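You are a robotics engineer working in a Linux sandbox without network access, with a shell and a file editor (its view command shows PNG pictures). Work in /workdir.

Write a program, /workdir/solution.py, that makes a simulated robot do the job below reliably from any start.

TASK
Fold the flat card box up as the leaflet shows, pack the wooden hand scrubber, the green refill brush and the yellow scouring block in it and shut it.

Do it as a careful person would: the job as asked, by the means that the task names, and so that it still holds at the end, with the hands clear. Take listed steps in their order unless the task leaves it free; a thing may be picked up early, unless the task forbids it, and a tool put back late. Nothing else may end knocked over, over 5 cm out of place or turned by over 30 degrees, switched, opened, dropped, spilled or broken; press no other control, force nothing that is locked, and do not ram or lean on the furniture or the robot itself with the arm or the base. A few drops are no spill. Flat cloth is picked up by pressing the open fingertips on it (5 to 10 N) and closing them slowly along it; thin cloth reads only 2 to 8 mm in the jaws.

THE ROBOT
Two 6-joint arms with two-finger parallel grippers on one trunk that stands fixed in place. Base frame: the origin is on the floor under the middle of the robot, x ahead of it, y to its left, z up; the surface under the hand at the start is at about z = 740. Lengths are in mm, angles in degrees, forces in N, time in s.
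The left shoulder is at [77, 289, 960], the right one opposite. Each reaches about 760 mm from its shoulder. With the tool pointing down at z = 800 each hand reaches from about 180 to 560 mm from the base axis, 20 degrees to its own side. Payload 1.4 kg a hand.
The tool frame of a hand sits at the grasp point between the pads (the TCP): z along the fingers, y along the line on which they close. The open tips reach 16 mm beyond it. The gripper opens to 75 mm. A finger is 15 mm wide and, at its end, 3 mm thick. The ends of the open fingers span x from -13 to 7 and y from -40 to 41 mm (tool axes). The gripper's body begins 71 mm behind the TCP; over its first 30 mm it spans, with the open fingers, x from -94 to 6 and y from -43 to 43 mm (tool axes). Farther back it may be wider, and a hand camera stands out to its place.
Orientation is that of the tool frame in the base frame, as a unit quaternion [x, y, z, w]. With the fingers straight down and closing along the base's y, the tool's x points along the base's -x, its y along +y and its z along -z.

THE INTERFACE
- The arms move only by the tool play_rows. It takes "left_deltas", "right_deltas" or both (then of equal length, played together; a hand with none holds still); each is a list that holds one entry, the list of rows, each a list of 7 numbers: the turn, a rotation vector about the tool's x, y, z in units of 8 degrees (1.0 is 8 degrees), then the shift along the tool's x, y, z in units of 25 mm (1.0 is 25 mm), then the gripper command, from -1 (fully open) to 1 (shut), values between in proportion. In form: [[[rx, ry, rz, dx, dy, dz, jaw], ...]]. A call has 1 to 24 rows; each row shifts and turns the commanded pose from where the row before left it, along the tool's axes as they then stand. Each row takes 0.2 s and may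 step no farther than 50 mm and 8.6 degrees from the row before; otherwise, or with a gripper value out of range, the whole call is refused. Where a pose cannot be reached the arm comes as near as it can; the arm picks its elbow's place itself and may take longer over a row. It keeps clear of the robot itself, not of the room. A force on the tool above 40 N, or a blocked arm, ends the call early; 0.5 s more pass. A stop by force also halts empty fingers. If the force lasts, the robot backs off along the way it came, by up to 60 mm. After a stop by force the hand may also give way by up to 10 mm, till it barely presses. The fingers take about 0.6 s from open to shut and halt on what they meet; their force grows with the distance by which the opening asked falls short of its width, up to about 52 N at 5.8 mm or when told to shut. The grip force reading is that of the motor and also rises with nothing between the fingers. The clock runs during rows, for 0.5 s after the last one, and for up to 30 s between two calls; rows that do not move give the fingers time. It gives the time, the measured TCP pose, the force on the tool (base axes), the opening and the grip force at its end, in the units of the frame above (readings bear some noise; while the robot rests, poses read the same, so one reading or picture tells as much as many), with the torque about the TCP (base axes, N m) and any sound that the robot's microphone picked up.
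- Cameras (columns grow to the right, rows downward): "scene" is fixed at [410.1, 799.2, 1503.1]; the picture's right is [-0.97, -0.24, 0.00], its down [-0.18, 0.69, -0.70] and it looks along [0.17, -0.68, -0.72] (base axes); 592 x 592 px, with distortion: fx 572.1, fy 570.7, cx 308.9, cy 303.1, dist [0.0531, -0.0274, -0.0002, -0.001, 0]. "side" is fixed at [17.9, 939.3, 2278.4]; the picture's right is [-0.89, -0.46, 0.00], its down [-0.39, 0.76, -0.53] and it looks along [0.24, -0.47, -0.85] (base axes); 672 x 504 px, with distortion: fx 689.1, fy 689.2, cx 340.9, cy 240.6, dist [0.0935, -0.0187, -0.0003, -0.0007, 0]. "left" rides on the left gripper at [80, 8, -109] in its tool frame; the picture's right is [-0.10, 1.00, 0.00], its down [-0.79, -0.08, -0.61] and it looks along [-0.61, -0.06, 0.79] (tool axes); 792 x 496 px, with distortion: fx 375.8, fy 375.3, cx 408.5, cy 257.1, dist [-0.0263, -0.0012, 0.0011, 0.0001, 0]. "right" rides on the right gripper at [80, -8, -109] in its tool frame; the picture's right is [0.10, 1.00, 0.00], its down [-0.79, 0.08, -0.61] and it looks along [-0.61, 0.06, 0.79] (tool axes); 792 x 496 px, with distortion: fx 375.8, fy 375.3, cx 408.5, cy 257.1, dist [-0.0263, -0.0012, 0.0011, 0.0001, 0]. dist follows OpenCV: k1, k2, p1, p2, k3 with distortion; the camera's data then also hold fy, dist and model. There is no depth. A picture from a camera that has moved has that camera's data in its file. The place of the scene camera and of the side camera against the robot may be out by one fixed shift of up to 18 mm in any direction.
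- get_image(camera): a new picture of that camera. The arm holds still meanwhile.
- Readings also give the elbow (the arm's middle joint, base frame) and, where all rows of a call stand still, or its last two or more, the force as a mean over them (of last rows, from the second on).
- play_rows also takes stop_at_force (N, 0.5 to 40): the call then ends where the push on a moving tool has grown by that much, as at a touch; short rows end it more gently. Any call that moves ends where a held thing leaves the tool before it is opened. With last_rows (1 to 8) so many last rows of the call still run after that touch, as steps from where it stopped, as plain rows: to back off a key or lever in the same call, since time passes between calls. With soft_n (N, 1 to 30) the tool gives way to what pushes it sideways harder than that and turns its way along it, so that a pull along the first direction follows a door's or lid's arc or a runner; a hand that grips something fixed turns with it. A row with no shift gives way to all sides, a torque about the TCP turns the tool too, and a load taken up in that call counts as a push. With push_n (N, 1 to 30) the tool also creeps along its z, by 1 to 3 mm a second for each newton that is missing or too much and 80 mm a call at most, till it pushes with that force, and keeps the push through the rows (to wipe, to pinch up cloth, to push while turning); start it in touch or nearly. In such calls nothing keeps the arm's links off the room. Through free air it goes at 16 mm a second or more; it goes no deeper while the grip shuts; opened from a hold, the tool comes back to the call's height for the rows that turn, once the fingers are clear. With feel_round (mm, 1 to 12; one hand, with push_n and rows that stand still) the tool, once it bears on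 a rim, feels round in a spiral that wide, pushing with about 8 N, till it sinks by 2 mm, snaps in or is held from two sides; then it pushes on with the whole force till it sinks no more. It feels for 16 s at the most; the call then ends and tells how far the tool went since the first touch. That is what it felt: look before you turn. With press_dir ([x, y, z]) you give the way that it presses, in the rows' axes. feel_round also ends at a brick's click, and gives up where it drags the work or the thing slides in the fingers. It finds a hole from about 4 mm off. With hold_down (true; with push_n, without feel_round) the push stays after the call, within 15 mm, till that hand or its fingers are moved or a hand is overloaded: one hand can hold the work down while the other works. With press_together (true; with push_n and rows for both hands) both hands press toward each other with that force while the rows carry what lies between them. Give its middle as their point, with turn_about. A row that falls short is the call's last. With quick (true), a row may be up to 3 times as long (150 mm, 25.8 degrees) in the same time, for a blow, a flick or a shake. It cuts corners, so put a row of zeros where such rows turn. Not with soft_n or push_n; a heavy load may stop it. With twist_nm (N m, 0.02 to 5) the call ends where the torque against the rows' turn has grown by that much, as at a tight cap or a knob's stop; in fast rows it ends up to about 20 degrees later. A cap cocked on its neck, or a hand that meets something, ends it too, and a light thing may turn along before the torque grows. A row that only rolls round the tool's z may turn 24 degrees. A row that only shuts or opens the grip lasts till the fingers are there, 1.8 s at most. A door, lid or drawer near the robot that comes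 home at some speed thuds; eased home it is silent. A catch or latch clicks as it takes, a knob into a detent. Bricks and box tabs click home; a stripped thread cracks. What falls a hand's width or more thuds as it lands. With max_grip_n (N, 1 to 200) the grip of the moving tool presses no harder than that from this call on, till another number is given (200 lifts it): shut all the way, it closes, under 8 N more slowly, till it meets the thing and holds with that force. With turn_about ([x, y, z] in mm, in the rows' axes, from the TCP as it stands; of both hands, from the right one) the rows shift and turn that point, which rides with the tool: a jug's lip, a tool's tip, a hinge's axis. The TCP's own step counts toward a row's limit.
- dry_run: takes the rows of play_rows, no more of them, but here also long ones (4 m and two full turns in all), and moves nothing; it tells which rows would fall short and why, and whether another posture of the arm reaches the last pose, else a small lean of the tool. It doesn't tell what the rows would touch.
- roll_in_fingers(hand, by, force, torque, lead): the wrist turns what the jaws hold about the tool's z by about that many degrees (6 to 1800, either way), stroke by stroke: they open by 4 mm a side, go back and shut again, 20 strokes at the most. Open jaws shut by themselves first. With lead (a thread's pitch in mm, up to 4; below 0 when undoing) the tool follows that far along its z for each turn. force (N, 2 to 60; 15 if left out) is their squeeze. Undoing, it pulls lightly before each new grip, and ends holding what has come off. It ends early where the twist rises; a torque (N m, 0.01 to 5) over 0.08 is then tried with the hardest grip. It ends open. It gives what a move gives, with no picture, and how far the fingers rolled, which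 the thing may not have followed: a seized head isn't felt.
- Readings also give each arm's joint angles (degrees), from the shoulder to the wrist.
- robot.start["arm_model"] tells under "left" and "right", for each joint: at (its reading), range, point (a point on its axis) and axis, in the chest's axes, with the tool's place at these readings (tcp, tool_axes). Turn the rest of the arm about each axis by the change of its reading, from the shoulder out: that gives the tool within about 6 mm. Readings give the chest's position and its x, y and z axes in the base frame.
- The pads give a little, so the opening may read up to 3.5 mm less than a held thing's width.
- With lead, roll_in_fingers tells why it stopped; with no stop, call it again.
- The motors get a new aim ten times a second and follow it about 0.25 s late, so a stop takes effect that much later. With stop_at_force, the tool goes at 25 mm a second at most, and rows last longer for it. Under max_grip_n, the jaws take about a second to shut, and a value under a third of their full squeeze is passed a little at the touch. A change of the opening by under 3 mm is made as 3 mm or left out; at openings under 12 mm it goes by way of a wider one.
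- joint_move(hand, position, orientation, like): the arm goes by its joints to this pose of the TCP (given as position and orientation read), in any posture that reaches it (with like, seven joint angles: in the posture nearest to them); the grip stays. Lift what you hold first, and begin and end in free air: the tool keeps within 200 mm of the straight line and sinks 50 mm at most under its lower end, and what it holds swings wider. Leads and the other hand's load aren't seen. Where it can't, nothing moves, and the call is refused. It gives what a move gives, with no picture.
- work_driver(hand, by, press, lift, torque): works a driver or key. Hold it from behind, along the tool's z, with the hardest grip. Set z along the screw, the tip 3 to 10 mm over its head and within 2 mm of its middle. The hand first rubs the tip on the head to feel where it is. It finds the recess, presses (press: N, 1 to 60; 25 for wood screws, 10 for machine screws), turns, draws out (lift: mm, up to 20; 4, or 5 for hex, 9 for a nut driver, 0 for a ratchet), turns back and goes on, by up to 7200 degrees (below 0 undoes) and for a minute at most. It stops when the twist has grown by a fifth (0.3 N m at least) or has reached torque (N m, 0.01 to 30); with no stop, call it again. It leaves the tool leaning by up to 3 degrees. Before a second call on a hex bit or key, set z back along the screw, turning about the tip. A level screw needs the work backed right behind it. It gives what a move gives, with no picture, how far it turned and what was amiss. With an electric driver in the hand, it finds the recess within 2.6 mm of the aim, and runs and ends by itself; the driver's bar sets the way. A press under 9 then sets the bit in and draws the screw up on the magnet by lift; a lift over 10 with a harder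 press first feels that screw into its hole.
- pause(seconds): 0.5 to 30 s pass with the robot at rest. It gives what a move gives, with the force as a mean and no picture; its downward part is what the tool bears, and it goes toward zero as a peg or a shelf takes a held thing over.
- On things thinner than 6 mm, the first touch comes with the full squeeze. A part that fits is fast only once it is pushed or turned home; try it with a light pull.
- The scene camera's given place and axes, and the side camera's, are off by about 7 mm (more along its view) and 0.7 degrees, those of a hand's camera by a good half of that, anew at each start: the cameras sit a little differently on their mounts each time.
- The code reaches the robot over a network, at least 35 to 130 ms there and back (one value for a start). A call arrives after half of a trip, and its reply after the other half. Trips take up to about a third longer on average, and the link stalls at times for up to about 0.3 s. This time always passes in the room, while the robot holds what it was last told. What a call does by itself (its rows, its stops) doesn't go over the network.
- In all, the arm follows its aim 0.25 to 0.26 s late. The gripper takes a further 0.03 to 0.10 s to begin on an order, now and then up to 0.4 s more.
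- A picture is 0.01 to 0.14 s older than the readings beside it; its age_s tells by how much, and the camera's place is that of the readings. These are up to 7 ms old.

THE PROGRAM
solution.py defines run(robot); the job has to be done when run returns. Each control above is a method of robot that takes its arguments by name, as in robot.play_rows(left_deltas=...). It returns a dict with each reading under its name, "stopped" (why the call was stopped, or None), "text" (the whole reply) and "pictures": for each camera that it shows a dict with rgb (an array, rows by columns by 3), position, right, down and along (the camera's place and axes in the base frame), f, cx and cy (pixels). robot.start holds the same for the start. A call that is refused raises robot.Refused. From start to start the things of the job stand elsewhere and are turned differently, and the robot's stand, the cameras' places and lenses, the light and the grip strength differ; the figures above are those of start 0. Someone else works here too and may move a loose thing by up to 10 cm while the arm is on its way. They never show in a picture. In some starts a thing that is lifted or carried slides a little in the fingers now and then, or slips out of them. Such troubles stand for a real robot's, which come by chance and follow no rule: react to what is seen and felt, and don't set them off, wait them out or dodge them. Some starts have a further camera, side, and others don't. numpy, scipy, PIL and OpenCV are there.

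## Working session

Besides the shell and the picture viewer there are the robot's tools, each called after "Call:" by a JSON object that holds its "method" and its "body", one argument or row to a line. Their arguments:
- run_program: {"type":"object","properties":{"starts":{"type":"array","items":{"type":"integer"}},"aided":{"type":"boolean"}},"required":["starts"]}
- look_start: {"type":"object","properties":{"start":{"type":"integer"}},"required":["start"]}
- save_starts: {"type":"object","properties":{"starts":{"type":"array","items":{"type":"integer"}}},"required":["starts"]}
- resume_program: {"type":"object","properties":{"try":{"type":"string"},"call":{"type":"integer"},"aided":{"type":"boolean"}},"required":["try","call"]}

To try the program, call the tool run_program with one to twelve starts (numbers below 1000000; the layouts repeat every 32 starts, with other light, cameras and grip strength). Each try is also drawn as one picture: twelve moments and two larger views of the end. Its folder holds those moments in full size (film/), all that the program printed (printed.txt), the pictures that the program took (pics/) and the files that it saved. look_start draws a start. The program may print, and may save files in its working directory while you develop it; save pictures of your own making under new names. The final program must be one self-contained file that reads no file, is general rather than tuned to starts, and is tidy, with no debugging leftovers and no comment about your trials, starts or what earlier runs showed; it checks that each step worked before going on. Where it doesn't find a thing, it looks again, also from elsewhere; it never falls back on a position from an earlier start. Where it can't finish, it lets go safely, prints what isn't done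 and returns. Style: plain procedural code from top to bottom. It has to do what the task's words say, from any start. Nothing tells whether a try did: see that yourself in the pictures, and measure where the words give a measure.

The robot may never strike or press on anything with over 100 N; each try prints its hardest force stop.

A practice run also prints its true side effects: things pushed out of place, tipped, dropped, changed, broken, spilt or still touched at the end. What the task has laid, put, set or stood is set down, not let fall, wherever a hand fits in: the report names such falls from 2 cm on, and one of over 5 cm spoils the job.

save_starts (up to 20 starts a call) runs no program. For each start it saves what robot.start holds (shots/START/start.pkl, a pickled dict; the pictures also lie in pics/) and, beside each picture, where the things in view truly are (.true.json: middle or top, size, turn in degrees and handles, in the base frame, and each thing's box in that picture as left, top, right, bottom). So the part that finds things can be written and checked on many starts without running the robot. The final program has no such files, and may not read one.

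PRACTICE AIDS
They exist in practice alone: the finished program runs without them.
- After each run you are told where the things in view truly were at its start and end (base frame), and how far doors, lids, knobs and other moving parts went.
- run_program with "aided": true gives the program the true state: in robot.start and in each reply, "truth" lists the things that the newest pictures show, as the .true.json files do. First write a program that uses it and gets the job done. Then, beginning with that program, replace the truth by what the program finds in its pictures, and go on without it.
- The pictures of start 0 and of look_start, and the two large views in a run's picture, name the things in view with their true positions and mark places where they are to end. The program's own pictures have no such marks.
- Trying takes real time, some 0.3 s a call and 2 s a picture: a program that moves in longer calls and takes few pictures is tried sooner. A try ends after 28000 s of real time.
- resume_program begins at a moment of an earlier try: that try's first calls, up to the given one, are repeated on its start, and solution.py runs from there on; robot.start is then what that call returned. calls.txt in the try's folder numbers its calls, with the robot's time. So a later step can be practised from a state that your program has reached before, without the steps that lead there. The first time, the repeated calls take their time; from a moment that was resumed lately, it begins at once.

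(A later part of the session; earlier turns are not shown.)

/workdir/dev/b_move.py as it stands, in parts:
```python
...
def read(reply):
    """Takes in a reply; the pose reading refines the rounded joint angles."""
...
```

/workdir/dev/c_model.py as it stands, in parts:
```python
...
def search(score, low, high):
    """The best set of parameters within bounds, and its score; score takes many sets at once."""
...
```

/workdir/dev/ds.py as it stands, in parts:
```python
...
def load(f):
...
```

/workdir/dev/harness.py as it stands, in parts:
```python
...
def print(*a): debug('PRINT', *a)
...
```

```bash
cd /workdir; for r in 131 195 200; do echo "--- $r"; n=$(grep -n "== front" runs/068_start$r/log.txt | sed -n 1p | cut -d: -f1); sed -n "$n,\$p" runs/068_start$r/log.txt | grep -v "glance\|holds\|table\|bears\|route\|place \|carry\|strip\|down 2" | sed 's/err \[[^]]*\]//; s/LB=[0-9()]* *//; s/RB=[0-9()]* *//; s/the commanded pose.*//' | cut -c1-150 | head -$([ $r = 131 ] && echo 40 || echo 62); done
```

```text
--- 131
== front wall 0 right [12.1  5.1 -0.5  8.2] 4 -1.31
    pried  WT=10 tip [   4.2 -182.5   67.6] F [ 6.  5. -0.]
 [1N 0.0]    k1 2N gap 0 tip [   6.2 -175.9   27.5] F [-1. -5. -3.]
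 [3N 0.0]    k2 2N gap 0 tip [   8.7 -145.8   25.8] F [-5. -7.  2.]
 [2N 0.0]    k3 2N gap 0 tip [   7.7 -119.6   52.2] F [ 1. -1. -4.]
 [1N 36.3]    k4 2N gap 36  LF=91 RF=90 FW=90 WT=25 IW=7 r,off [31.1 -2. ] tip [ 10.3 -71.5  75.9] F [-1. -2.  5.]
  #41 look 0.85 at 419 197 1  LS=84 RS=92(89) LF=82(86) RF=88 FW=44 WT=17(14) IW=1
 [0N 2.1] [1N 2.1]    led tip [-100.3    0.6   31. ] F [-2.  4.  1.]
  #43 look 0.86 at 380 121 0  LS=83 RS=92(89) LF=82(86) RF=89 FW=43 WT=18(14)
== front wall 0 right [ 8.1 -0.1 -0.7 -0.1] 10 -0.24
 [0N 35.6]    k4 2N gap 36  RS=89 LF=91 FW=90 WT=21 IW=4 r,off [17.7  0.8] tip [ -1.9 -79.2  65.4] F [-5. -5.  2.]
    k5 2N gap 46  RS=89 LF=93 RF=96 FW=91 WT=36 IW=10 r,off [-26.7  -1.2] tip [ -1.6 -74.2  57.4] F [-3. -5.  6.]
    k6 3N gap 40  RS=89 LF=97 RF=102 FW=91 WT=60 IW=10 r,off [20.5  2.5] tip [ -1.  -65.3  49.6] F [-3. -5.  7.]
    k7 8N gap 31  LS=86 RS=88 LF=98 RF=98 FW=91 WT=74 IW=11 r,off [21.   0.8] tip [ -0.7 -61.4  48.5] F [-3. -7. 13.]
  ODD None stopped in row 7 (right hand): the held thing left the tool; 
  ODD None stopped in row 2 (right hand): the held thing left the tool; 
  ODD None stopped in row 2 (right hand): the held thing left the tool; 
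  ODD None stopped in row 2 (right hand): the held thing left the tool; 
PRINT the right arm was held up
  #50 look 0.85 at 382 119 0  LS=83(86) RS=94(91) LF=84 RF=87 FW=50 WT=48(57) IW=14(1)
== front wall 0 right [ 8.1 -0.  -0.4  0.1] 10 -0.25
 [0N 36.3]    k4 2N gap 36  RS=91 LF=87 FW=71 WT=67 IW=2 r,off [0.  0.7] tip [ -0.2 -74.7  67.4] F [-4. -3.  2.]
    k5 9N gap 45  RS=91 LF=88 FW=79 WT=82 IW=1 r,off [ 1.1 -0.6] tip [  0.3 -62.8  72.1] F [ 0. -2. 16.]
    k6 17N gap 41  LS=91 RS=91 LF=102 RF=91 FW=90 WT=96 IW=0 r,off [ 1.2 -1.7] tip [ -1.7 -52.9  69.1] F [ 1. -3. 26.]
    k7 17N gap 30  LS=92 RS=91 LF=102 RF=93 FW=91 WT=96 IW=0 r,off [ 1.6 -1.3] tip [ -0.9 -55.5  63.9] F [ 1. -5. 28.]
    k8 17N gap 20  LS=92 RS=91 LF=101 RF=95 FW=91 WT=96 IW=1 r,off [ 3.  -1.8] tip [  0.5 -57.   59.6] F [-1. -7. 26.]
    k9 17N gap 17  LS=92 RS=91 LF=101 RF=95 FW=91 WT=96 IW=1 r,off [ 1.4 -0.8] tip [ -0.6 -59.4  56.7] F [ 1. -5. 27.]
PRINT the right hand is far off its path
  #59 look 0.88 at 383 115 0  LS=83(86) RS=93 LF=85 RF=87 FW=51 WT=47(57) IW=13(1)
 [0N 2.1] [0N 2.1] [0N 2.1] [0N 2.1]    led tip [93.   1.4 30.6] F [-4.  4.  2.]
  #61 look 0.79 at 339 99 0  LS=84 RS=96(91) LF=87 RF=87 FW=49 WT=47(57) IW=12(1)
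== front wall 0 right [ 8.  -0.  -0.3 -0.2] 10 -0.25
 [0N 36.1]    k4 2N gap 36  RS=91 FW=68 WT=67 IW=2 r,off [2.3 2.1] tip [ -1.5 -75.3  67.2] F [-4. -3.  2.]
    k5 9N gap 45  RS=91 FW=73 WT=80 IW=2 r,off [2.9 2.6] tip [ -0.2 -66.   69.6] F [-1. -4. 19.]
    k6 17N gap 41  LS=87 RS=91 LF=103 RF=92 FW=91 WT=82 IW=1 r,off [1.4 3.3] tip [ -3.4 -52.4  66. ] F [-1. -2. 25.]
    k7 17N gap 31  LS=88 RS=90 LF=103 RF=101 FW=91 WT=85 IW=1 r,off [2.7 2.4] tip [ -2.2 -53.6  62.3] F [ 0. -7. 29.]
    k8 17N gap 22  LS=89 RS=90 LF=103 RF=103 FW=91 WT=87 IW=0 r,off [ 3.4 -0.4] tip [ -0.6 -55.5  60.4] F [-0. -7. 29.]
    k9 17N gap 16  LS=89 RS=90 LF=103 RF=104 FW=91 WT=89 IW=0 r,off [1.6 0.6] tip [ -2.  -59.6  56.2] F [ 2. -5. 29.]
PRINT the right hand is far off its path
  #70 look 0.86 at 340 98 -0  LS=83(86) RS=93(90) LF=87 RF=86 FW=51 WT=47(57) IW=12(1)
--- 195
== front wall 0 right [11.8  6.5 -0.5 13.9] 4 -1.26
    pried  tip [  12.7 -182.6   70.3] F [ 5.  5. -0.]
 [1N 0.0]    k1 2N gap 0 tip [  13.2 -169.8   31.5] F [ 3.  2. -2.]
 [0N 0.0]    k2 2N gap 0 tip [  16.8 -143.7   28.6] F [-4. -2.  2.]
 [1N 0.0]    k3 2N gap 0 tip [  15.  -119.9   59. ] F [ 1.  1. -3.]
 [1N 36.4]    k4 2N gap 36  r,off [-41.4  48.5] tip [ 14.7 -81.   62.1] F [-5. -4.  1.]
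  #41 look 0.83 at 422 195 1  LS=84(86) RS=92 LF=83 RF=86 
== front wall 0 right [12.2  5.5 -0.9 13.6] 4 -1.26
    pried  RS=89 FW=31 WT=11 IW=4 tip [  11.1 -182.3   67.3] F [5. 4. 0.]
 [6N 2.0]    k1 2N gap 2 tip [  21.5 -182.3   36.4] F [ -8. -17.   9.]
 [18N 2.4]    k2 2N gap 2 tip [  26.3 -166.1   39. ] F [  0. -22.  19.]
  ODD None stopped in row 7 (right hand): the held thing left the tool; 
 [5N 0.0]    k3 2N gap 0 tip [  10.1 -124.4   40.3] F [-0.  1.  2.]
 [2N 36.0]    k4 2N gap 36  RS=89 FW=10 WT=32 IW=4 r,off [-5.3 49.6] tip [ 15.1 -80.8  56.9] F [ 3.  2. -2.]
  #46 look 0.87 at 428 191 6  LS=83 RS=92(89) LF=83 RF=88 FW=11 WT=25(32) IW=9(4)
== front wall 0 right [11.5  7.  -0.3  9.1] 4 -1.24
 [1N 0.0]    k1 2N gap 0 tip [   9.4 -167.7   31.7] F [-0. -0. -3.]
 [0N 0.0]    k2 2N gap 0 tip [   7.7 -144.4   24.7] F [ 2. -1.  2.]
 [1N 0.0]    k3 2N gap 0 tip [   7.  -121.5   53.4] F [-0. -2. -4.]
 [1N 36.0]    k4 2N gap 36  RS=89 LF=86 FW=68 WT=58 r,off [ 0.9 -0.2] tip [ 13.3 -77.9  69. ] F [-6. -5.  1.]
  #50 look 0.86 at 429 189 6  LS=82(85) RS=93(89) LF=83(85) RF=90 FW=33 WT=27(33) IW=11(7)
 [1N 2.0] [0N 2.0]    led tip [-99.8  -0.8  29.8] F [-2.  4.  2.]
  #52 look 0.90 at 361 203 9  LS=79 RS=93 LF=82(85) RF=90 FW=32 WT=29(33) IW=11(7)
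== front wall 0 right [ 8.5  0.7 -0.2  6.6] 4 -1.17
 [1N 0.0]    k1 2N gap 0 tip [   5.2 -169.4   31.7] F [ 5.  3. -2.]
 [1N 0.0]    k2 2N gap 0 tip [   7.4 -144.3   27.2] F [-5. -2.  2.]
 [1N 0.0]    k3 2N gap 0 tip [   5.  -121.4   56.2] F [ 5.  2. -1.]
 [1N 35.7]    k4 2N gap 36  RS=89 LF=86 FW=70 WT=55 r,off [33.   0.7] tip [  9.3 -79.9  68.1] F [-4. -5.  4.]
  #56 look 0.91 at 361 203 9  LS=80 RS=91 LF=81(85) RF=90 FW=35 WT=28(33) IW=11(7)
== front wall 0 right [  8.2  12.   -1.  -16.7] 10 -0.43
 [1N 35.7]    k4 2N gap 36  LF=87 FW=77 WT=51 r,off [29.4 -0.1] tip [-14.8 -76.8  67.1] F [-5. -5.  1.]
    k5 2N gap 46  LF=88 FW=84 WT=57 r,off [32.  -0.9] tip [-13.9 -66.9  59.6] F [-2. -2.  3.]
    k6 5N gap 40  LS=85 LF=98 FW=90 WT=67 IW=15 r,off [26.1 -1.6] tip [-14.4 -60.1  49.9] F [-1. -1.  6.]
  ODD None stopped in row 7 (right hand): the held thing left the tool; 
    k7 6N gap 30  LS=90 LF=93 FW=90 WT=97 IW=14 r,off [18.4 -2.6] tip [-14.6 -64.   41.3] F [-1. -3.  9.]
  ODD None stopped in row 1 (right hand): the held thing left the tool; 
  ODD None stopped in row 2 (right hand): the held thing left the tool; 
    k8 7N gap 21  LS=90 LF=90 FW=90 WT=98 IW=42 r,off [16.6 -3.1] tip [-15.  -66.4  38.7] F [-0. -4.  8.]
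    k9 7N gap 18  LS=90 LF=90 FW=90 WT=98 IW=55 r,off [17.8 -2.7] tip [-15.2 -67.8  36.9] F [-3. -8. 10.]
    k10 7N gap 26  LS=90 LF=90 FW=90 WT=98 IW=56 r,off [35.5 -4.2] tip [-15.1 -63.3  23.6] F [ 0. -7.  8.]
    squeezed gap 8.5  LS=89 LF=90 FW=90 WT=78 IW=103 tip [-13.7 -74.   17.7] F [-1. -1. -4.]
  ODD click, click None []
  #68 look 0.83 at 362 199 8  LS=90 RS=90 LF=81(90) RF=90 FW=90 WT=84(81) IW=96
CHECKPOINT 4 1248.0 real 1896 cpu 169 ['231560', '221872']
--- 200
== front wall 0 right [ 9.1  1.6 -0.9 -0.4] 4 -1.16
  ODD None stopped in row 4 (left hand): the force on the tool passed its limit at 40 N (the readings are from after the stop); 
      ['work', 'fold_front', 'hold', 'go', 'follow'] (array([  3. ,  29.2, 123.5,  22.1,  79.1,  -6.8]), [-0.5, 0.6, 0.1]) (array([51.7, 41.3, 49.2, 7
PRINT the left arm was held up
  #46 look 0.80 at 333 220 16  LS=87 RS=90 LF=94(91) RF=89 
== front wall 0 right [ 8.7  1.7 -0.7 -1. ] 4 -1.18
    pried  LF=91 FW=6 WT=31 tip [  -2.5 -184.1   66.6] F [ 6.  4. -2.]
 [1N 0.0]    k1 2N gap 0 tip [  -0.3 -169.    33. ] F [ 1.  0. -2.]
 [0N 0.0]    k2 2N gap 0 tip [   1.6 -144.6   27.1] F [-6. -4.  1.]
 [2N 0.0]    k3 2N gap 0 tip [   0.  -123.7   51. ] F [ 8. -0. -4.]
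 [2N 36.4]    k4 2N gap 36  LF=91 FW=55 WT=65 IW=9 r,off [15.   4.1] tip [  0.5 -77.3  72. ] F [-0. -3.  4.]
  #51 look 0.75 at 327 232 18  LS=85(88) RS=91(88) LF=89 RF=91 FW=29(26) WT=23(36) IW=11(1)
== front wall 0 right [ 9.7  3.4 -0.6 -1. ] 4 -1.2
 [1N 0.0]    k1 2N gap 0 tip [  -1.  -168.    33.2] F [-0.  0. -1.]
 [1N 0.0]    k2 2N gap 0 tip [   0.7 -143.4   27.4] F [-3. -1.  1.]
 [1N 0.0]    k3 2N gap 0 tip [  -0.4 -119.5   55.6] F [-1. -2. -3.]
 [1N 36.0]    k4 2N gap 36  LS=88 RS=88 FW=69 WT=61 IW=5 r,off [-1.8  0.4] tip [  0.5 -78.9  66.4] F [-5. -5.  2.]
  #55 look 0.71 at 325 233 18  LS=87 RS=90 LF=87(91) RF=90 FW=34 WT=24(37) IW=12(2)
 [0N 2.2] [0N 2.2] [0N 2.2]    led tip [97.9 -0.8 31.8] F [ 1. -1.  2.]
  #57 look 0.71 at 420 179 16  LS=87 RS=92 LF=88(91) RF=90 FW=33 WT=26(37) IW=11(1)
== front wall 0 right [ 9.9  7.5 -0.4 -4. ] 4 -1.2
 [1N 0.0]    k1 2N gap 0 tip [  -3.4 -170.3   32.4] F [-1. -1. -2.]
 [0N 0.0]    k2 2N gap 0 tip [  -9.  -144.    21.3] F [-4. -0.  2.]
 [1N 0.0]    k3 2N gap 0 tip [  -5.  -119.7   57.1] F [ 8. -1. -1.]
 [1N 35.6]    k4 2N gap 36  LF=91 FW=78 WT=54 IW=4 r,off [25.6 -0.5] tip [ -2.5 -78.8  65.3] F [-5. -3.  2.]
  #61 look 0.81 at 419 179 17  LS=87 RS=92 LF=88(91) RF=90 FW=38 WT=29(37) IW=11(2)
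 [0N 2.2] [1N 2.2]    led tip [-98.8   0.8  31.3] F [-1.  0. -1.]
  #63 look 0.83 at 380 142 0  LS=86 RS=93 LF=88(91) RF=90 FW=37 WT=30(37) IW=8(1)
== front wall 0 right [ 8.4  4.9 -1.  -2.3] 10 -0.25
 [1N 36.0]    k4 2N gap 36  RS=90 LF=91 FW=78 WT=53 IW=4 r,off [-5.5 -1. ] tip [ -1.5 -74.   67. ] F [-6. -5.  2.]
    k5 2N gap 45  RS=90 LF=91 FW=79 WT=66 r,off [33.7  1.7] tip [ -0.4 -68.2  58.2] F [1. 0. 5.]
    k6 3N gap 42  RS=90 LF=91 FW=86 WT=74 r,off [29.1  1.6] tip [ -1.5 -61.2  48.7] F [1. 1. 6.]
    k7 6N gap 31  LS=90 RS=90 LF=94 FW=90 WT=92 r,off [20.7 -0.4] tip [ -1.1 -62.   42.5] F [ 0. -2.  9.]
  ODD None stopped in row 7 (right hand): the held thing left the tool; 
    k8 6N gap 21  LS=90 RS=90 FW=90 WT=96 IW=42 r,off [17.9 -2.2] tip [ -1.7 -65.8  37.9] F [ 3. -1.  9.]
  ODD None stopped in row 2 (right hand): the held thing left the tool; 
  ODD None stopped in row 3 (right hand): the held thing left the tool; 
    k9 6N gap 17  LS=90 RS=90 FW=90 WT=97 IW=61 r,off [21.5 -2.6] tip [ -2.  -67.5  33.1] F [ 1. -2.  7.]
    k10 5N gap 26  LS=90 RS=90 FW=90 WT=96 IW=56 r,off [36.4 -2.7] tip [ -1.6 -63.7  22.6] F [ -4. -10.   6.]
    squeezed gap 13.7  LS=90 RS=90 FW=89 WT=73 IW=100 BW=3 tip [ -1.5 -69.   22.5] F [ 1. -1. -0.]
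    squeezed gap 8.3  LS=89 RS=90 FW=90 WT=72 IW=108 tip [ -2.9 -75.7  15.3] F [-3. -1. -1.]
  ODD click, click None []
  #80 look 0.85 at 381 137 0  LS=90 RS=90 LF=88 RF=90 FW=90 WT=84(80) IW=96(99)
CHECKPOINT 4 1417.3 real 2098 cpu 187 ['239736', '182680']
```

```bash
cd /workdir; cat dev/fr.py; python3 - <<'E'
import glob,re
for r in sorted(glob.glob('runs/06[3-8]_start*')):
    L=open(r+'/log.txt').read().split('\n'); last=None; cur=None
    for l in L:
        if ' look ' in l: last=l
        if l.startswith('== front wall'):
            if cur: print(cur)
            g=lambda n:(lambda m: m and (m.group(2) or m.group(1)))(re.search(n+r'=(-?\d+)(?:\((-?\d+)\))?',last))
            cur='%s end%s LS%s RS%s LF%s RF%s FW%s WT%s |'%(r[5:],l.split()[-2],g('LS'),g('RS'),g('LF'),g('RF'),g('FW'),g('WT'))
        m=re.search(r'k(\d+) (\d+)N.*tip \[ *(\S+) +(\S+) +(\S+) *\]',l)
        if m and cur and int(m.group(1))in(5,6,7,8,9): cur+=' %sN/%.0f'%(m.group(2),float(m.group(5)))
        if cur and 'squeezed' in l: cur+=' sq'
        if cur and 'click' in l: cur+=' CLICK'
        if cur and 'CHECKPOINT 4' in l: print(cur); cur=None
E
```

```text
# fr.py RUN... : one line for each roll of the front wall
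import sys,re,glob
for d in sorted(sum((glob.glob('/workdir/runs/%s*'%a) for a in sys.argv[1:]),[])):
    try: L=open(d+'/log.txt').read()
    except: continue
    L=L.split('CHECKPOINT 4')[0]
    for part in L.split('== front wall')[1:]:
        ks=re.findall(r'k(\d+) (\d+)N gap \d+ tip \[ *(\S+) +(\S+) +(\S+) *\]',part)
        if not ks: continue
        lk=re.search(r'look.*?(FW=.*|$)',part.split('k%s '%ks[-1][0])[-1],re.M)
        pr=re.search(r'pried tip \[ *(\S+) +(\S+) +(\S+) *\]',part); be=re.search(r'bears tip \[ *(\S+) +(\S+) +(\S+) *\]',part)
        e=re.findall(r'glance.*err \[ *(\S+) +(\S+)',part.split('k%s '%ks[0][0])[0])
        print(d[14:].replace('_start','/').ljust(8),'OK ' if 'click, click' in part or part.count('click')>1 else '-- ',' '.join('%s:%.0f,%.0f'%(k,float(y),float(z))+('/%sN'%f if int(k)>6 else '') for k,f,x,y,z in ks if k in '3 4 6 7 8 9'.split()),'ey',e and e[-1][1],lk and lk.group(1))
063_start13 end10 LS87 RS87 LF90 RF89 FWNone WTNone | 4N/61 6N/45 6N/40 6N/36 6N/34 sq sq CLICK
063_start17 end4 LS88 RS85 LF87 RF91 FWNone WTNone |
063_start17 end4 LS88 RS85 LF88 RF90 FWNone WTNone |
063_start18 end10 LS87 RS90 LF87 RF88 FWNone WTNone | 3N/59 5N/49 6N/40 6N/38 6N/36 sq CLICK
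063_start21 end10 LS88 RS88 LF87 RF88 FWNone WTNone | 1N/51 0N/46 1N/40 3N/40 2N/30 sq
063_start21 end10 LS89 RS93 LF87 RF80 FWNone WT6 | 2N/58 5N/45 5N/42 6N/39 8N/38 sq CLICK
063_start23 end10 LS82 RS88 LF86 RF84 FWNone WTNone | 3N/59 4N/49 8N/46 9N/41 10N/36 sq CLICK
063_start25 end10 LS92 RS87 LF90 RF89 FWNone WTNone | 2N/59 3N/47 4N/43 5N/41 7N/37 sq CLICK
063_start29 end10 LS84 RS94 LF85 RF90 FWNone WTNone | 3N/61 5N/49 6N/40 6N/37 7N/36 sq CLICK
063_start3 end4 LS87 RS94 LF83 RF90 FWNone WTNone |
063_start30 end10 LS89 RS87 LF88 RF87 FWNone WTNone | 3N/60 6N/49 6N/41 6N/38 7N/35 sq CLICK
063_start31 end10 LS88 RS87 LF87 RF87 FWNone WTNone | 4N/60 6N/44 6N/39 5N/36 5N/33 sq CLICK
063_start35 end4 LS88 RS90 LF84 RF86 FWNone WTNone |
063_start35 end4 LS85 RS92 LF84 RF86 FW46 WT14 |
063_start37 end10 LS88 RS93 LF84 RF86 FWNone WTNone | 1N/56 0N/45 1N/40 2N/40 2N/34 sq
063_start37 end10 LS88 RS94 LF86 RF88 FWNone WT4 | 2N/58 3N/48 5N/41 5N/37 5N/36 sq CLICK
064_start11 end10 LS88 RS89 LF88 RF86 FWNone WTNone | 3N/60 6N/47 6N/41 6N/38 7N/36 sq CLICK
064_start15 end10 LS88 RS92 LF88 RF89 FWNone WTNone | 2N/58 4N/45 5N/41 5N/37 5N/36 sq CLICK
064_start19 end10 LS88 RS94 LF86 RF88 FWNone WTNone | 3N/60 4N/49 6N/43 6N/37 6N/34 sq CLICK
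064_start24 end10 LS87 RS88 LF89 RF85 FWNone WTNone | 4N/62 6N/48 6N/41 6N/36 6N/34 sq CLICK
064_start26 end10 LS88 RS93 LF90 RF85 FWNone WTNone | 4N/60 5N/49 6N/42 7N/38 7N/37 sq sq CLICK
064_start27 end10 LS89 RS92 LF85 RF86 FWNone WTNone | 3N/60 4N/50 5N/42 5N/38 5N/36 sq CLICK
064_start4 end10 LS89 RS88 LF86 RF87 FWNone WTNone | 3N/60 5N/49 6N/39 6N/37 6N/35 sq CLICK
064_start49 end4 LS91 RS92 LF89 RF90 FWNone WTNone |
064_start49 end10 LS89 RS91 LF89 RF91 FW41 WT14 | 2N/54 3N/49 5N/42 5N/38 6N/37 sq CLICK
064_start63 end10 LS85 RS86 LF86 RF87 FWNone WTNone | 4N/61 6N/48 9N/44 9N/40 12N/38 sq CLICK
064_start67 end4 LS88 RS92 LF85 RF88 FWNone WTNone |
064_start67 end10 LS85 RS91 LF85 RF87 FW43 WT13 | 1N/53 2N/47 7N/46 7N/38 8N/36 sq CLICK
065_start100 end10 LS87 RS88 LF85 RF88 FWNone WTNone | 3N/60 4N/49 6N/43 6N/36 6N/33 sq CLICK
065_start101 end10 LS88 RS91 LF86 RF89 FWNone WTNone | 2N/58 3N/47 6N/44 6N/38 8N/37 sq CLICK
065_start110 end10 LS83 RS87 LF88 RF86 FWNone WTNone | 2N/59 5N/48 6N/38 6N/35 6N/33 sq CLICK
065_start112 end10 LS88 RS88 LF88 RF87 FWNone WTNone | 3N/61 5N/47 5N/39 4N/36 5N/34 sq CLICK
065_start113 end4 LS88 RS88 LF89 RF86 FWNone WTNone |
065_start113 end10 LS85 RS90 LF89 RF90 FW46 WT12 | 2N/58 5N/50 8N/46 10N/42 12N/34 sq CLICK
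065_start116 end10 LS89 RS91 LF90 RF88 FWNone WTNone | 3N/60 5N/47 6N/41 5N/37 6N/35 sq CLICK
065_start118 end10 LS87 RS92 LF84 RF86 FWNone WTNone | 4N/57 5N/49 5N/42 6N/40 9N/38 sq CLICK
065_start119 end10 LS88 RS89 LF86 RF86 FWNone WTNone | 3N/59 5N/48 6N/42 6N/39 7N/37 sq sq CLICK
065_start120 end10 LS86 RS88 LF86 RF86 FWNone WTNone | 4N/59 6N/50 8N/41 7N/35 7N/34 sq CLICK
065_start127 end10 LS85 RS88 LF85 RF87 FWNone WTNone | 2N/59 5N/48 7N/44 8N/40 11N/38 sq CLICK
065_start128 end10 LS89 RS88 LF89 RF91 FWNone WTNone | 1N/55 0N/43 1N/39 2N/38 2N/34 sq
065_start128 end10 LS86 RS89 LF89 RF92 FW-0 WT5 | 1N/36 2N/38 2N/35 sq
065_start128 end10 LS88 RS87 LF89 RF93 FW-0 WT5 | 1N/34 2N/40 2N/33 sq
065_start128 end10 LS88 RS91 LF89 RF91 FW-0 WT5 | 1N/36 2N/42 2N/34 sq
065_start128 end10 LS88 RS91 LF89 RF92 FW0 WT5 | 1N/35 2N/41 2N/32 sq
065_start128 end10 LS86 RS90 LF89 RF93 FW-0 WT5 | 1N/36 2N/42 2N/35 sq
065_start128 end10 LS83 RS92 LF89 RF93 FW0 WT5 | 1N/36 1N/40 1N/32 sq
065_start128 end10 LS85 RS92 LF89 RF92 FW-0 WT5 | 1N/36 2N/40 2N/34 sq
065_start128 end10 LS85 RS92 LF89 RF91 FW-0 WT5 | 1N/37 2N/40 1N/36 sq
065_start129 end10 LS83 RS91 LF85 RF88 FWNone WTNone | 4N/61 8N/45 8N/41 7N/36 7N/33 sq CLICK
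067_start130 end10 LS90 RS89 LF89 RF89 FWNone WTNone | 3N/60 5N/48 5N/40 5N/38 6N/37 sq CLICK
067_start131 end4 LS85 RS89 LF85 RF88 FWNone WTNone |
067_start131 end4 LS85 RS90 LF84 RF88 FWNone WTNone |
067_start131 end4 LS85 RS90 LF84 RF87 FWNone WTNone |
067_start131 end10 LS81 RS88 LF84 RF90 FW41 WT16 | 2N/55 3N/49 8N/48 10N/41 9N/26 sq sq sq sq
067_start131 end10 LS86 RS88 LF84 RF89 FW50 WT41 | 2N/38 1N/36 1N/33 sq sq sq sq
067_start131 end10 LS83 RS91 LF84 RF89 FW50 WT41 | 2N/38 1N/35 1N/33 sq sq sq sq
067_start131 end10 LS82 RS88 LF84 RF89 FW51 WT41 | 5N/44 13N/50 17N/51 sq sq sq sq
067_start131 end10 LS83 RS92 LF84 RF88 FW52 WT32 | 2N/39 2N/36 2N/34 sq sq sq sq
067_start131 end10 LS86 RS89 LF82 RF88 FW51 WT32 | 2N/38 1N/34 1N/32 sq sq sq sq
067_start132 end10 LS88 RS93 LF85 RF88 FWNone WTNone | 8N/71 17N/66 17N/62 17N/59 17N/56
067_start132 end10 LS87 RS93 LF85 RF88 FW52 WT41 | 2N/57 4N/49 6N/42 6N/39 7N/37 sq sq CLICK
067_start133 end10 LS88 RS93 LF88 RF91 FWNone WTNone | 3N/60 6N/48 7N/40 6N/36 6N/34 sq sq CLICK
067_start134 end10 LS88 RS87 LF89 RF86 FWNone WTNone | 3N/59 5N/45 6N/40 5N/37 6N/35 sq CLICK
067_start135 end10 LS87 RS91 LF91 RF86 FWNone WTNone | 4N/59 5N/49 6N/42 6N/40 8N/36 sq CLICK
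067_start136 end4 LS87 RS91 LF87 RF86 FWNone WTNone |
067_start136 end10 LS84 RS89 LF89 RF90 FW44 WT13 | 1N/52 2N/46 7N/48 13N/50 17N/49 sq CLICK
067_start137 end10 LS88 RS91 LF85 RF87 FWNone WTNone | 1N/56 1N/45 1N/39 3N/41 3N/36 sq
067_start137 end10 LS86 RS92 LF86 RF88 FWNone WT6 | 3N/60 5N/48 5N/41 5N/38 6N/36 sq CLICK
067_start142 end10 LS88 RS91 LF84 RF88 FWNone WTNone | 4N/60 6N/48 8N/40 7N/37 8N/35 sq sq sq CLICK
067_start145 end4 LS92 RS85 LF90 RF89 FWNone WTNone |
067_start145 end10 LS91 RS87 LF90 RF90 FW45 WT4 | 1N/52 2N/47 6N/50 12N/50 17N/51 sq CLICK
067_start151 end10 LS87 RS85 LF85 RF86 FWNone WTNone | 1N/54 0N/45 1N/42 2N/41 2N/34 sq
067_start151 end10 LS84 RS84 LF83 RF86 FWNone WTNone | 2N/58 3N/48 7N/47 10N/41 10N/33 sq CLICK
067_start160 end10 LS91 RS89 LF88 RF88 FWNone WTNone | 4N/60 6N/48 7N/42 7N/39 8N/37 sq CLICK
068_start131 end4 LS85 RS91 LF85 RF86 FWNone WTNone |
068_start131 end10 LS83 RS89 LF86 RF89 FW43 WT14 | 2N/57 3N/50 8N/48
068_start131 end10 LS86 RS91 LF84 RF87 FW50 WT57 | 9N/72 17N/69 17N/64 17N/60 17N/57
068_start131 end10 LS84 RS91 LF87 RF87 FW49 WT57 | 9N/70 17N/66 17N/62 17N/60 17N/56
068_start131 end10 LS86 RS90 LF87 RF86 FW51 WT57 | 10N/70 17N/66 17N/61 17N/58 17N/56
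068_start131 end10 LS86 RS93 LF88 RF87 FW52 WT57 | 10N/71 17N/66 17N/61 17N/59 17N/56
068_start131 end10 LS86 RS91 LF86 RF88 FW49 WT57 | 9N/70 17N/67 17N/64 17N/59 17N/57
068_start131 end10 LS86 RS93 LF88 RF87 FW52 WT58 | 9N/71 17N/71 17N/64 17N/59 17N/57
068_start131 end10 LS86 RS93 LF87 RF87 FW51 WT58 | 9N/71 17N/69 17N/64 17N/59 17N/57
068_start163 end4 LS89 RS92 LF86 RF88 FWNone WTNone |
068_start163 end10 LS83 RS93 LF86 RF89 FW45 WT14 | 3N/60 5N/50 7N/42 7N/40 7N/35 sq CLICK
068_start168 end4 LS87 RS92 LF93 RF91 FWNone WTNone |
068_start168 end10 LS88 RS93 LF92 RF91 FW43 WT16 | 2N/57 3N/48 6N/47 10N/44 11N/36 sq CLICK
068_start177 end4 LS91 RS83 LF90 RF88 FWNone WTNone |
068_start177 end10 LS89 RS85 LF90 RF91 FW44 WT13 | 2N/59 4N/48 6N/41 6N/38 6N/33 sq sq sq sq
068_start177 end10 LS88 RS92 LF88 RF92 FW90 WT84 | 1N/53 1N/45 1N/40 0N/36 0N/32 sq sq sq sq
068_start177 end10 LS90 RS93 LF89 RF92 FW88 WT87 | 1N/34 0N/34 0N/32 sq sq sq sq
068_start177 end10 LS91 RS93 LF89 RF92 FW87 WT86 | 1N/35 0N/33 0N/32 sq sq sq sq
068_start177 end10 LS91 RS93 LF89 RF92 FW88 WT86 | 1N/36 0N/33 0N/31 sq sq sq sq
068_start177 end10 LS89 RS91 LF88 RF92 FW88 WT86 | 1N/33 0N/36 0N/34 sq sq sq sq
068_start177 end10 LS91 RS94 LF87 RF92 FW88 WT86 | 1N/32 0N/32 0N/30 sq sq sq sq
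068_start177 end10 LS91 RS94 LF89 RF92 FW87 WT87 | 1N/33 0N/32 0N/31 sq sq sq sq
068_start195 end4 LS86 RS91 LF83 RF87 FWNone WTNone |
068_start195 end4 LS86 RS92 LF83 RF86 FWNone WTNone |
068_start195 end4 LS83 RS89 LF83 RF88 FW11 WT32 |
068_start195 end4 LS79 RS93 LF85 RF90 FW32 WT33 |
068_start195 end10 LS80 RS91 LF85 RF90 FW35 WT33 | 2N/60 5N/50 6N/41 7N/39 7N/37 sq CLICK
068_start200 end4 LS87 RS89 LF91 RF88 FWNone WTNone |
068_start200 end4 LS87 RS90 LF91 RF89 FWNone WTNone |
068_start200 end4 LS88 RS88 LF89 RF91 FW26 WT36 |
068_start200 end4 LS87 RS92 LF91 RF90 FW33 WT37 |
068_start200 end10 LS86 RS93 LF91 RF90 FW37 WT37 | 2N/58 3N/49 6N/42 6N/38 6N/33 sq sq CLICK
068_start209 end4 LS89 RS91 LF89 RF89 FWNone WTNone |
068_start209 end10 LS87 RS94 LF89 RF90 FW44 WT14 | 2N/60 5N/50 6N/41 6N/39 8N/38 sq sq CLICK
068_start227 end4 LS81 RS90 LF82 RF87 FWNone WTNone |
068_start227 end10 LS77 RS91 LF82 RF90 FW41 WT22 | 3N/60 6N/50 10N/45 15N/46 17N/41 sq CLICK
068_start259 end4 LS86 RS91 LF84 RF87 FWNone WTNone |
068_start259 end10 LS83 RS94 LF85 RF90 FW44 WT14 | 2N/57 3N/48 7N/48 10N/42 10N/34 sq sq CLICK
```

```bash
cd /workdir; cut -c1-220 runs/068_start232/log.txt | head -30; ls runs/068_start232 runs/068_start232/pics | head -50; cat dev/h_start.py
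```

```text
blank 360 [414, 337, -139]
  cal view left 77 103 [2.  1.  1.1 0.2 0.4 0.2] mount 0.97
  cal view left 43 62 [3.1 2.2 1.5 0.5 1.  0.5] mount 1.0
  cal view left 66 70 [0.8 1.3 0.9 0.4 0.3 0.1] mount 1.0
  cal view right 116 134 [1.3 0.7 0.7 0.2 0.3 0.1] mount 0.97
  cal view right 62 65 [1.8 2.7 2.3 0.7 0.4 0.3] mount 0.82
  cal view right 79 81 [0.7 0.4 0.8 0.2 0.3 0.1] mount 1.0
  cal view right 85 104 [0.8 0.7 0.6 0.2 0.2 0.2] mount 0.95
  cal view right 103 109 [1.1 0.5 0.6 0.1 0.2 0.1] mount 0.97
  cal view right 66 71 [2.4 2.6 3.1 0.7 0.8 0.2] mount 1.0
  cal view right 92 94 [1.8 0.7 0.5 0.2 0.3 0.1] mount 0.92
  cal view left 94 114 [1.5 0.8 0.8 0.2 0.3 0.2] mount 0.97
  cal view left 61 75 [1.3 0.3 0.4 0.2 0.4 0.1] mount 0.95
  cal view left 122 144 [0.5 0.4 0.2 0.1 0.1 0.1] mount 1.0
  cal view left 85 103 [1.4 0.8 1.3 0.2 0.2 0.3] mount 0.85
cal [-0.2 -0.4  0.2  3.9 -1.2  0.3  8.6  2.4 -4.6 -0.8 -0.2 -0.2] [-0.   0.1  0.4 -1.   0.2  0.2 -8.6 -2.4  0.9  0.4  0.5  0.5] 14 [0.9 2.1 2.  1.6 1.3 1.2 0.9 1.9 2.4 0.9 3.  3.9 0.3 1. ]
spot yellow scouring block 0 0
spot yellow scouring block 0.97 [362.1 -73.1]
spot green refill brush 0.89 [ 435.1 -113.2]
spot wooden hand scrubber 0.73 [709.1 343.7]
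spot wooden hand scrubber 0.48 [678.1 -49. ]
spot wooden hand scrubber 0.72 [660.4 240.7]
spot wooden hand scrubber 0.5 [686.6 227.5]
spot wooden hand scrubber 0.77 [ 501.1 -160.8]
spot wooden hand scrubber 0.96 [ 510.2 -158.5]
edge 130.0
CHECKPOINT 0 145.2 real 168 cpu 20 ['274060', '228960']
  in place left side -2.28
  place [ 410.   327.6 -137.1] -2.35
  place [ 410.   407.6 -137.1] -5.45
runs/068_start232:
calls.txt
ck_0.pkl
film
film.png
log.txt
pics
printed.txt
solution.py
v001.pkl
v002.pkl
v003.pkl
v004.pkl
v005.pkl
v006.pkl
v007.pkl
v008.pkl
v009.pkl
v010.pkl
v011.pkl
v012.pkl

runs/068_start232/pics:
000_left.json
000_left.png
000_right.json
000_right.png
000_scene.json
000_scene.png
000_side.json
000_side.png
004_left.json
004_left.png
007_left.json
007_left.png
010_left.json
010_left.png
015_right.json
015_right.png
019_right.json
019_right.png
023_right.json
023_right.png
026_right.json
026_right.png
029_right.json
029_right.png
033_right.json
033_right.png
036_right.json


# ---------------------------------------------------------------- learning the hands' errors and the room

FINGER_OUTLINE = np.array([(10.43, 65.19, -67.67), (8.59, 44.35, -12.76), (8.06, 39.81, 15.39), (6.82, 37.48, 15.48),
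                           (-4.24, 37.41, 15.2), (-38.49, 37.6, -28.85)])  # open jaws, tool frame
FINGER_SPANS = [(.35, .9, 8), (.1, .92, 8), (.35, .65, 2), (.2, .8, 4), (.05, .6, 8)]
CAL_SPREAD = np.array([.6, .6, .6, 3, 2, 3, 12, 12, 8, 1.5, 1.5, 1.5])
CAL_VIEWS = [  # point of the blank; the camera's lean ahead, lean to its own side, roll and distance
    ((0, 60), (-10, 30, 0, 330)), ((-40, -40), (10, 5, -60, 220)), ((40, 120), (-35, 15, 50, 220)),
    ((0, 60), (0, 55, 40, 380)), ((0, 140), (20, 35, -20, 230)), ((40, -30), (-25, -15, 10, 220)),
    ((0, 40), (-35, 40, -50, 270))]


def fit_mount(view, mount):
    """The camera's pose in the tool frame, from the open fingers' outline, and the share of that which was found."""
    ways = np.repeat(np.diff(FINGER_OUTLINE, axis=0), [n for *_, n in FINGER_SPANS], 0)
    X = np.vstack([np.linspace(a + (b - a) * t0, a + (b - a) * t1, n)
                   for a, b, (t0, t1, n) in zip(FINGER_OUTLINE, FINGER_OUTLINE[1:], FINGER_SPANS)])
    sign = np.repeat([1, -1], len(X))
    X, ways = np.vstack([X, X * [1, -1, 1]]), np.vstack([ways, ways * [1, -1, 1]])
    grey, x = cv2.GaussianBlur(view['rgb'].mean(2), (0, 0), .7), np.zeros(6)
    for reach in (30, 15, 8, 5, 3, 3):
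        poses = np.array([nudge(x + step, mount[:3, 3]) @ mount for step in np.eye(7, 6, -1) * .1])
        at, *moved = pixels(view, X, poses)
        normal = (pixels(view, X + ways / 100, poses[0]) - at)[:, ::-1] * [-1, 1]
        normal *= (sign / norm(normal))[:, None]
        offsets = np.arange(-reach - 1.5, reach + 1.6, .25)
        level = sample(grey, at[:, None] + offsets[:, None] * normal[:, None])
        inside, outside = level[:, :-12], level[:, 12:]
        miss, top = peak((outside - inside) * (inside < np.maximum(60, .6 * outside)), offsets[6:-6])
        J = ((np.array(moved) - at) * normal).sum(-1).T * 10
        x += robust_step(J[top > 18], miss[top > 18], max(reach / 3, 1), .5, -x, np.repeat([10, .5], 3))[0]
    return np.mean((top > 18) & (np.abs(miss) < .7)), nudge(x, mount[:3, 3]) @ mount


def find_blank(views):
    """The flat blank's state, wherever it lies, and the number of its outline's points that were found."""
    def found(box):
        return sum(fit_box([view], locate_box([view], box, 50, 10), {}, (15, 3), WIDE)[3][0].sum() for view in views)

    flat = dict.fromkeys(['tip', *list(PANELS)[1:]], 0.)
    boxes = [locate_box(views, dict(flat, x=430, y=100, yaw=yaw), 275, 40) for yaw in (0, 90, 180, -90)]
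    return max(((box, found(box)) for box in boxes), key=second)


def viewpoint(h, points, wanted, other=None):
    """Joint angles that show the camera these points, as near as can be to the wanted leans, roll and distance."""
    points = np.reshape(points, (-1, 3))
    wanted = np.r_[np.multiply(wanted, [1, SIDE[h], SIDE[h], 1]), 20]

    def poses(P):
        return shift(points.mean(0)) @ leaning(P) @ shift(vec(0, 0, -P[..., 3])) @ ry(P[..., 4]) @ shift(-S[h]['mount'][:3, 3])

    def score(P):
        q, X = joints(h, poses(P)), apply(inv(poses(P) @ S[h]['mount']), points)
        across, down = np.abs(X[..., 0] / X[..., 2]), X[..., 1] / X[..., 2]
        beside_fingers = across - .1 - .7 * down
        shown = np.clip(np.min([.98 - across, down + .64, .28 - down, beside_fingers], 0) / .05, -1, 1).mean(1)
        return (3 * merit(q, clearance(h, q, 75, other=other), 50) + 10 * shown
                - (((P - wanted) / (30, 30, 60, 80, 10))**2).sum(1))

    return joints(h, poses(search(score, wanted - [45, 45, 130, 20, 12], wanted + [45, 45, 130, 150, 12])[0]))


def fit_arms(sightings):
    """Fits both arms' errors and the blank's place to sightings of hand, joints, camera pose over the blank and its
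    covariance. Gives the sightings' misses in standard deviations."""
    noise, about = np.diag(np.repeat([1.2, .35], 3)**2), shift([0, 0, 150])

    def misses(x):
        B, cal, rows = blank_pose(dict(zip(PLACE, x[24:]))), dict(left=x[:12], right=x[12:24]), []
        for h, q, camera, covariance in sightings:
            D = inv(B @ camera @ about) @ true_pose(h, q, cal[h]) @ S[h]['mount'] @ about
            rows.append(np.linalg.solve(np.linalg.cholesky(covariance + noise), np.r_[D[:3, 3], turn_of(D)]))
        return np.array(rows)

    x = np.r_[S['left']['cal'], S['right']['cal'], [S['box'][key] for key in PLACE]]
    x = least_squares(lambda x: np.r_[misses(x).ravel(), x[:24] / np.tile(CAL_SPREAD, 2)], x, loss='soft_l1').x
    S['left']['cal'], S['right']['cal'] = x[:12], x[12:24]
    S['box'].update(zip(PLACE, x[24:]))
    return np.abs(misses(x)).max(1)


def calibrate():
    """Looks at the flat blank from many postures. Gives the views, or None if they disagree."""
    sightings, views, best = [], [], {h: 0 for h in HANDS}
    for h, series in (('left', CAL_VIEWS[:3]), ('right', CAL_VIEWS), ('left', CAL_VIEWS[3:])):
        park(OTHER[h])
        for point, wanted in series:
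            travel(h, viewpoint(h, apply(blank_pose(), [*point, 0]), wanted), 75)
            view = take_view(h)
            share, mount = fit_mount(view, inv(read_pose(h)) @ camera_pose(view))
            if share > best[h]:
                best[h], S[h]['mount'] = share, mount
            fits = [fit_box([view], box, {}, (15, 3), WIDE) for box in (S['box'], locate_box([view], S['box'], 100, 30))]
            box, (camera,), covariance, (found,) = max(fits, key=lambda fit: fit[3][0].sum())
            debug('  cal view', h, found.sum(), len(found), np.sqrt(np.diag(covariance)), 'mount', round(share, 2))
            if found.sum() > max(40, .6 * len(found)):
                sightings.append((h, view['q'], inv(blank_pose(box)) @ camera, covariance))
                views.append(dict(view, rgb=None, tone=None))
                misses = fit_arms(sightings)
    enough = all(sum(view['hand'] == h for view in views) >= 4 for h in HANDS)
    debug('cal', S['left']['cal'], S['right']['cal'], len(views), misses)
    if enough and (misses > 4).sum() < 3:
        return [dict(view, pose=blank_pose() @ camera) for view, (_, _, camera, _), miss in zip(views, sightings, misses) if miss < 4]


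def footprint(box, names=PANELS):
    """The cells of the grid over which these panels are."""
    cells = np.zeros(GRID.shape[:2], np.uint8)
    for name, T in panel_poses(box).items():
        if name in names:
            corners = apply(T, [(*corner, 0) for corner in PANELS[name][3]])
            cv2.fillConvexPoly(cells, cell_of(corners)[:, ::-1].round().astype(np.int32), 1)
    return cells > 0


def survey(views):
    """Maps the table's near edge and how far each place is from anything but bare table."""
    blank = footprint(S['box'])
    near = distance_transform_edt(~blank) * 5
    tints = []
    for view in views:
        at, eye = pixels(view, GRID), view['pose'][:3, 3]
        warm = sample(view['warm'], at)
        shown = (sample(view['open'], at) > .99) & (sample(view['light'], at) > 3.5) & (norm(GRID - eye) < 2.7 * (eye[2] - TABLE))
        ring = shown & (near > 15) & (near < 90) & (GRID[..., 0] > 330)
        if ring.sum() > 100:
            tints.append(np.ma.array(warm - np.percentile(warm[ring], 70), mask=~shown))
    tint = np.ma.median(np.ma.array(tints), 0)
    wood = np.ma.masked_where((near < 15) | (np.abs(GRID[..., 1] - 75) > 400), tint > -.07)
    rows = binary_opening(wood.filled(False).sum(1) > np.maximum(.4 * wood.count(1), 15), iterations=2)
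    S['edge'] = GRID[rows.argmax(), 0, 0]
    free = (near < 6) | (GRID[..., 0] < S['edge'] + 15)
    bare = binary_opening(binary_closing((np.abs(tint + .02) < .1).filled(False) | free), iterations=6) | free
    low = np.min([norm(GRID - S[name][:3, 3]) for name in ITEMS], 0) < 140
    S['clutter'] = [(height, np.maximum(distance_transform_edt(free) * 5 - 5, 0)) for height, free in ((26, bare), (60, bare | low))]
    debug('edge', S['edge'])


def start_up(robot):
    S.update(robot=robot, attempt=0, clicks=0, clutter=[], edge=0, loose=set(), unsure=[], doubted=0, seated=False,
             vacant=[], fallen={}, packed=False)
    for h in HANDS:
        S[h] = dict(cal=np.zeros(12), load=np.zeros(6), gap=75)
    read(robot.start)
    pictures = robot.start['pictures']
    for h in HANDS:
        S[h].update(command=S[h]['q'], mount=inv(read_pose(h)) @ camera_pose(pictures[h]))
    views = [make_view(pictures[camera], camera_pose(pictures[camera])) for camera in ('scene', 'left')]
    for _ in range(3):
        S['box'], found = find_blank(views)
        debug('blank', found, [round(S['box'][key]) for key in PLACE])
        views = found > 120 and calibrate()
        if views:
            break
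        for h in HANDS:
            travel(h, viewpoint(h, (430, 100 * SIDE[h], TABLE), (-10, 25, 0, 380), other_arm(h)))
        scene = take_picture('scene')
        views = [make_view(scene, camera_pose(scene)), take_view('left'), take_view('right')]
    else:
        raise Setback('the flat box was not found')
    new = []
    for name in ITEMS:
        new += find_item(name, new)
    for h, y in (('right', -120), ('left', 250)):
        park(OTHER[h])
        travel(h, viewpoint(h, vec([200, 200, 400, 400], y + np.array([-130, 130, -130, 130]), TABLE), (0, 10, 0, 380)), 0)
        new.append(take_view(h))
    scene = take_picture('scene')
    survey(views + new + [make_view(scene, camera_pose(scene))])
```

```bash
cd /workdir; cut -c1-220 runs/068_start232/log.txt | sed -n 26,60p; grep -H "^edge" runs/0*_start{8,40,168,200,136}/log.txt 2>/dev/null; cd dev; python3 - <<'E'
import pickle,numpy as np,cv2
ims=[]
for r in ('068_start232','068_start200','068_start168'):
    S=pickle.load(open('/workdir/runs/%s/ck_0.pkl'%r,'rb'))
    c=S['clutter']; print(r,S['edge'],S['box']['x'],S['box']['y'],S['box']['yaw'],c[0][1].shape)
    im=np.dstack([np.clip(c[0][1]*4,0,255),np.clip(c[1][1]*4,0,255),(c[0][1]>0)*120]).astype(np.uint8)
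    ims.append(cv2.resize(im[::-1,::-1],None,fx=2,fy=2,interpolation=cv2.INTER_NEAREST))
a=np.vstack(ims); s=cv2.imread('/workdir/runs/068_start232/pics/000_scene.png'); s=cv2.resize(s,(a.shape[0],a.shape[0]))
cv2.imwrite('/tmp/a.png',np.hstack([a,s]))
E
grep -n "^GRID" *.py
```

```text
edge 130.0
CHECKPOINT 0 145.2 real 168 cpu 20 ['274060', '228960']
  in place left side -2.28
  place [ 410.   327.6 -137.1] -2.35
  place [ 410.   407.6 -137.1] -5.45
PRINT the left side is out of reach
  #1 look 0.82 at 404 329 -137 err [-7.7  0.5  0.8] 
  in place left side -2.27
  place [ 410.   329.1 -136.9] -2.38
  place [ 410.   409.1 -136.9] -5.61
PRINT the left side is out of reach
  #2 look 0.84 at 405 329 -137 err [-6.9  0.3  0.8] 
  in place left side -2.32
  place [ 410.   328.9 -137. ] -2.37
  place [ 410.   408.9 -137. ] -5.44
PRINT the left side is out of reach
  #3 look 0.80 at 406 328 -137 err [-6.2 -0.9  0.6] 
  in place left side -2.36
  place [ 410.   407.7 -137.2] -5.5
PRINT the left side is out of reach
  #4 look 0.86 at 404 329 -137 err [-7.7 -0.   0.7] 
  in place left side -2.35
  place [ 410.   328.5 -137. ] -2.42
  place [ 410.   408.5 -137. ] -5.51
PRINT the left side is out of reach
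  #5 look 0.81 at 405 329 -137 err [-7.2  0.   0.8] 
  in place left side -2.32
  place [ 410.   328.6 -136.9] -2.4
  place [ 410.   408.6 -136.9] -5.53
PRINT the left side is out of reach
  #6 look 0.84 at 405 327 -137 err [-6.5 -1.3  0.6] 
  in place left side -2.3
  place [ 410.   407.3 -137.2] -5.5
PRINT the left side is out of reach
  #7 look 0.84 at 405 329 -137 err [-7.3  0.4  0.8] 
runs/061_start40/log.txt:edge 130.0
runs/068_start168/log.txt:edge 135.0
runs/068_start200/log.txt:edge 125.0
runs/067_start136/log.txt:edge 150.0
068_start232 130.0 404.78583720324565 327.5934636341516 -137.08125863335374 (181, 271)
068_start200 125.0 404.55315313380675 327.27189272489613 -137.1242284474494 (181, 271)
068_start168 135.0 404.9733012429032 327.5055862617078 -137.24168059486627 (181, 271)
c_model.py:97:GRID = vec(*np.mgrid[100:1001:5, -600:751:5], TABLE)  # places on the table
```

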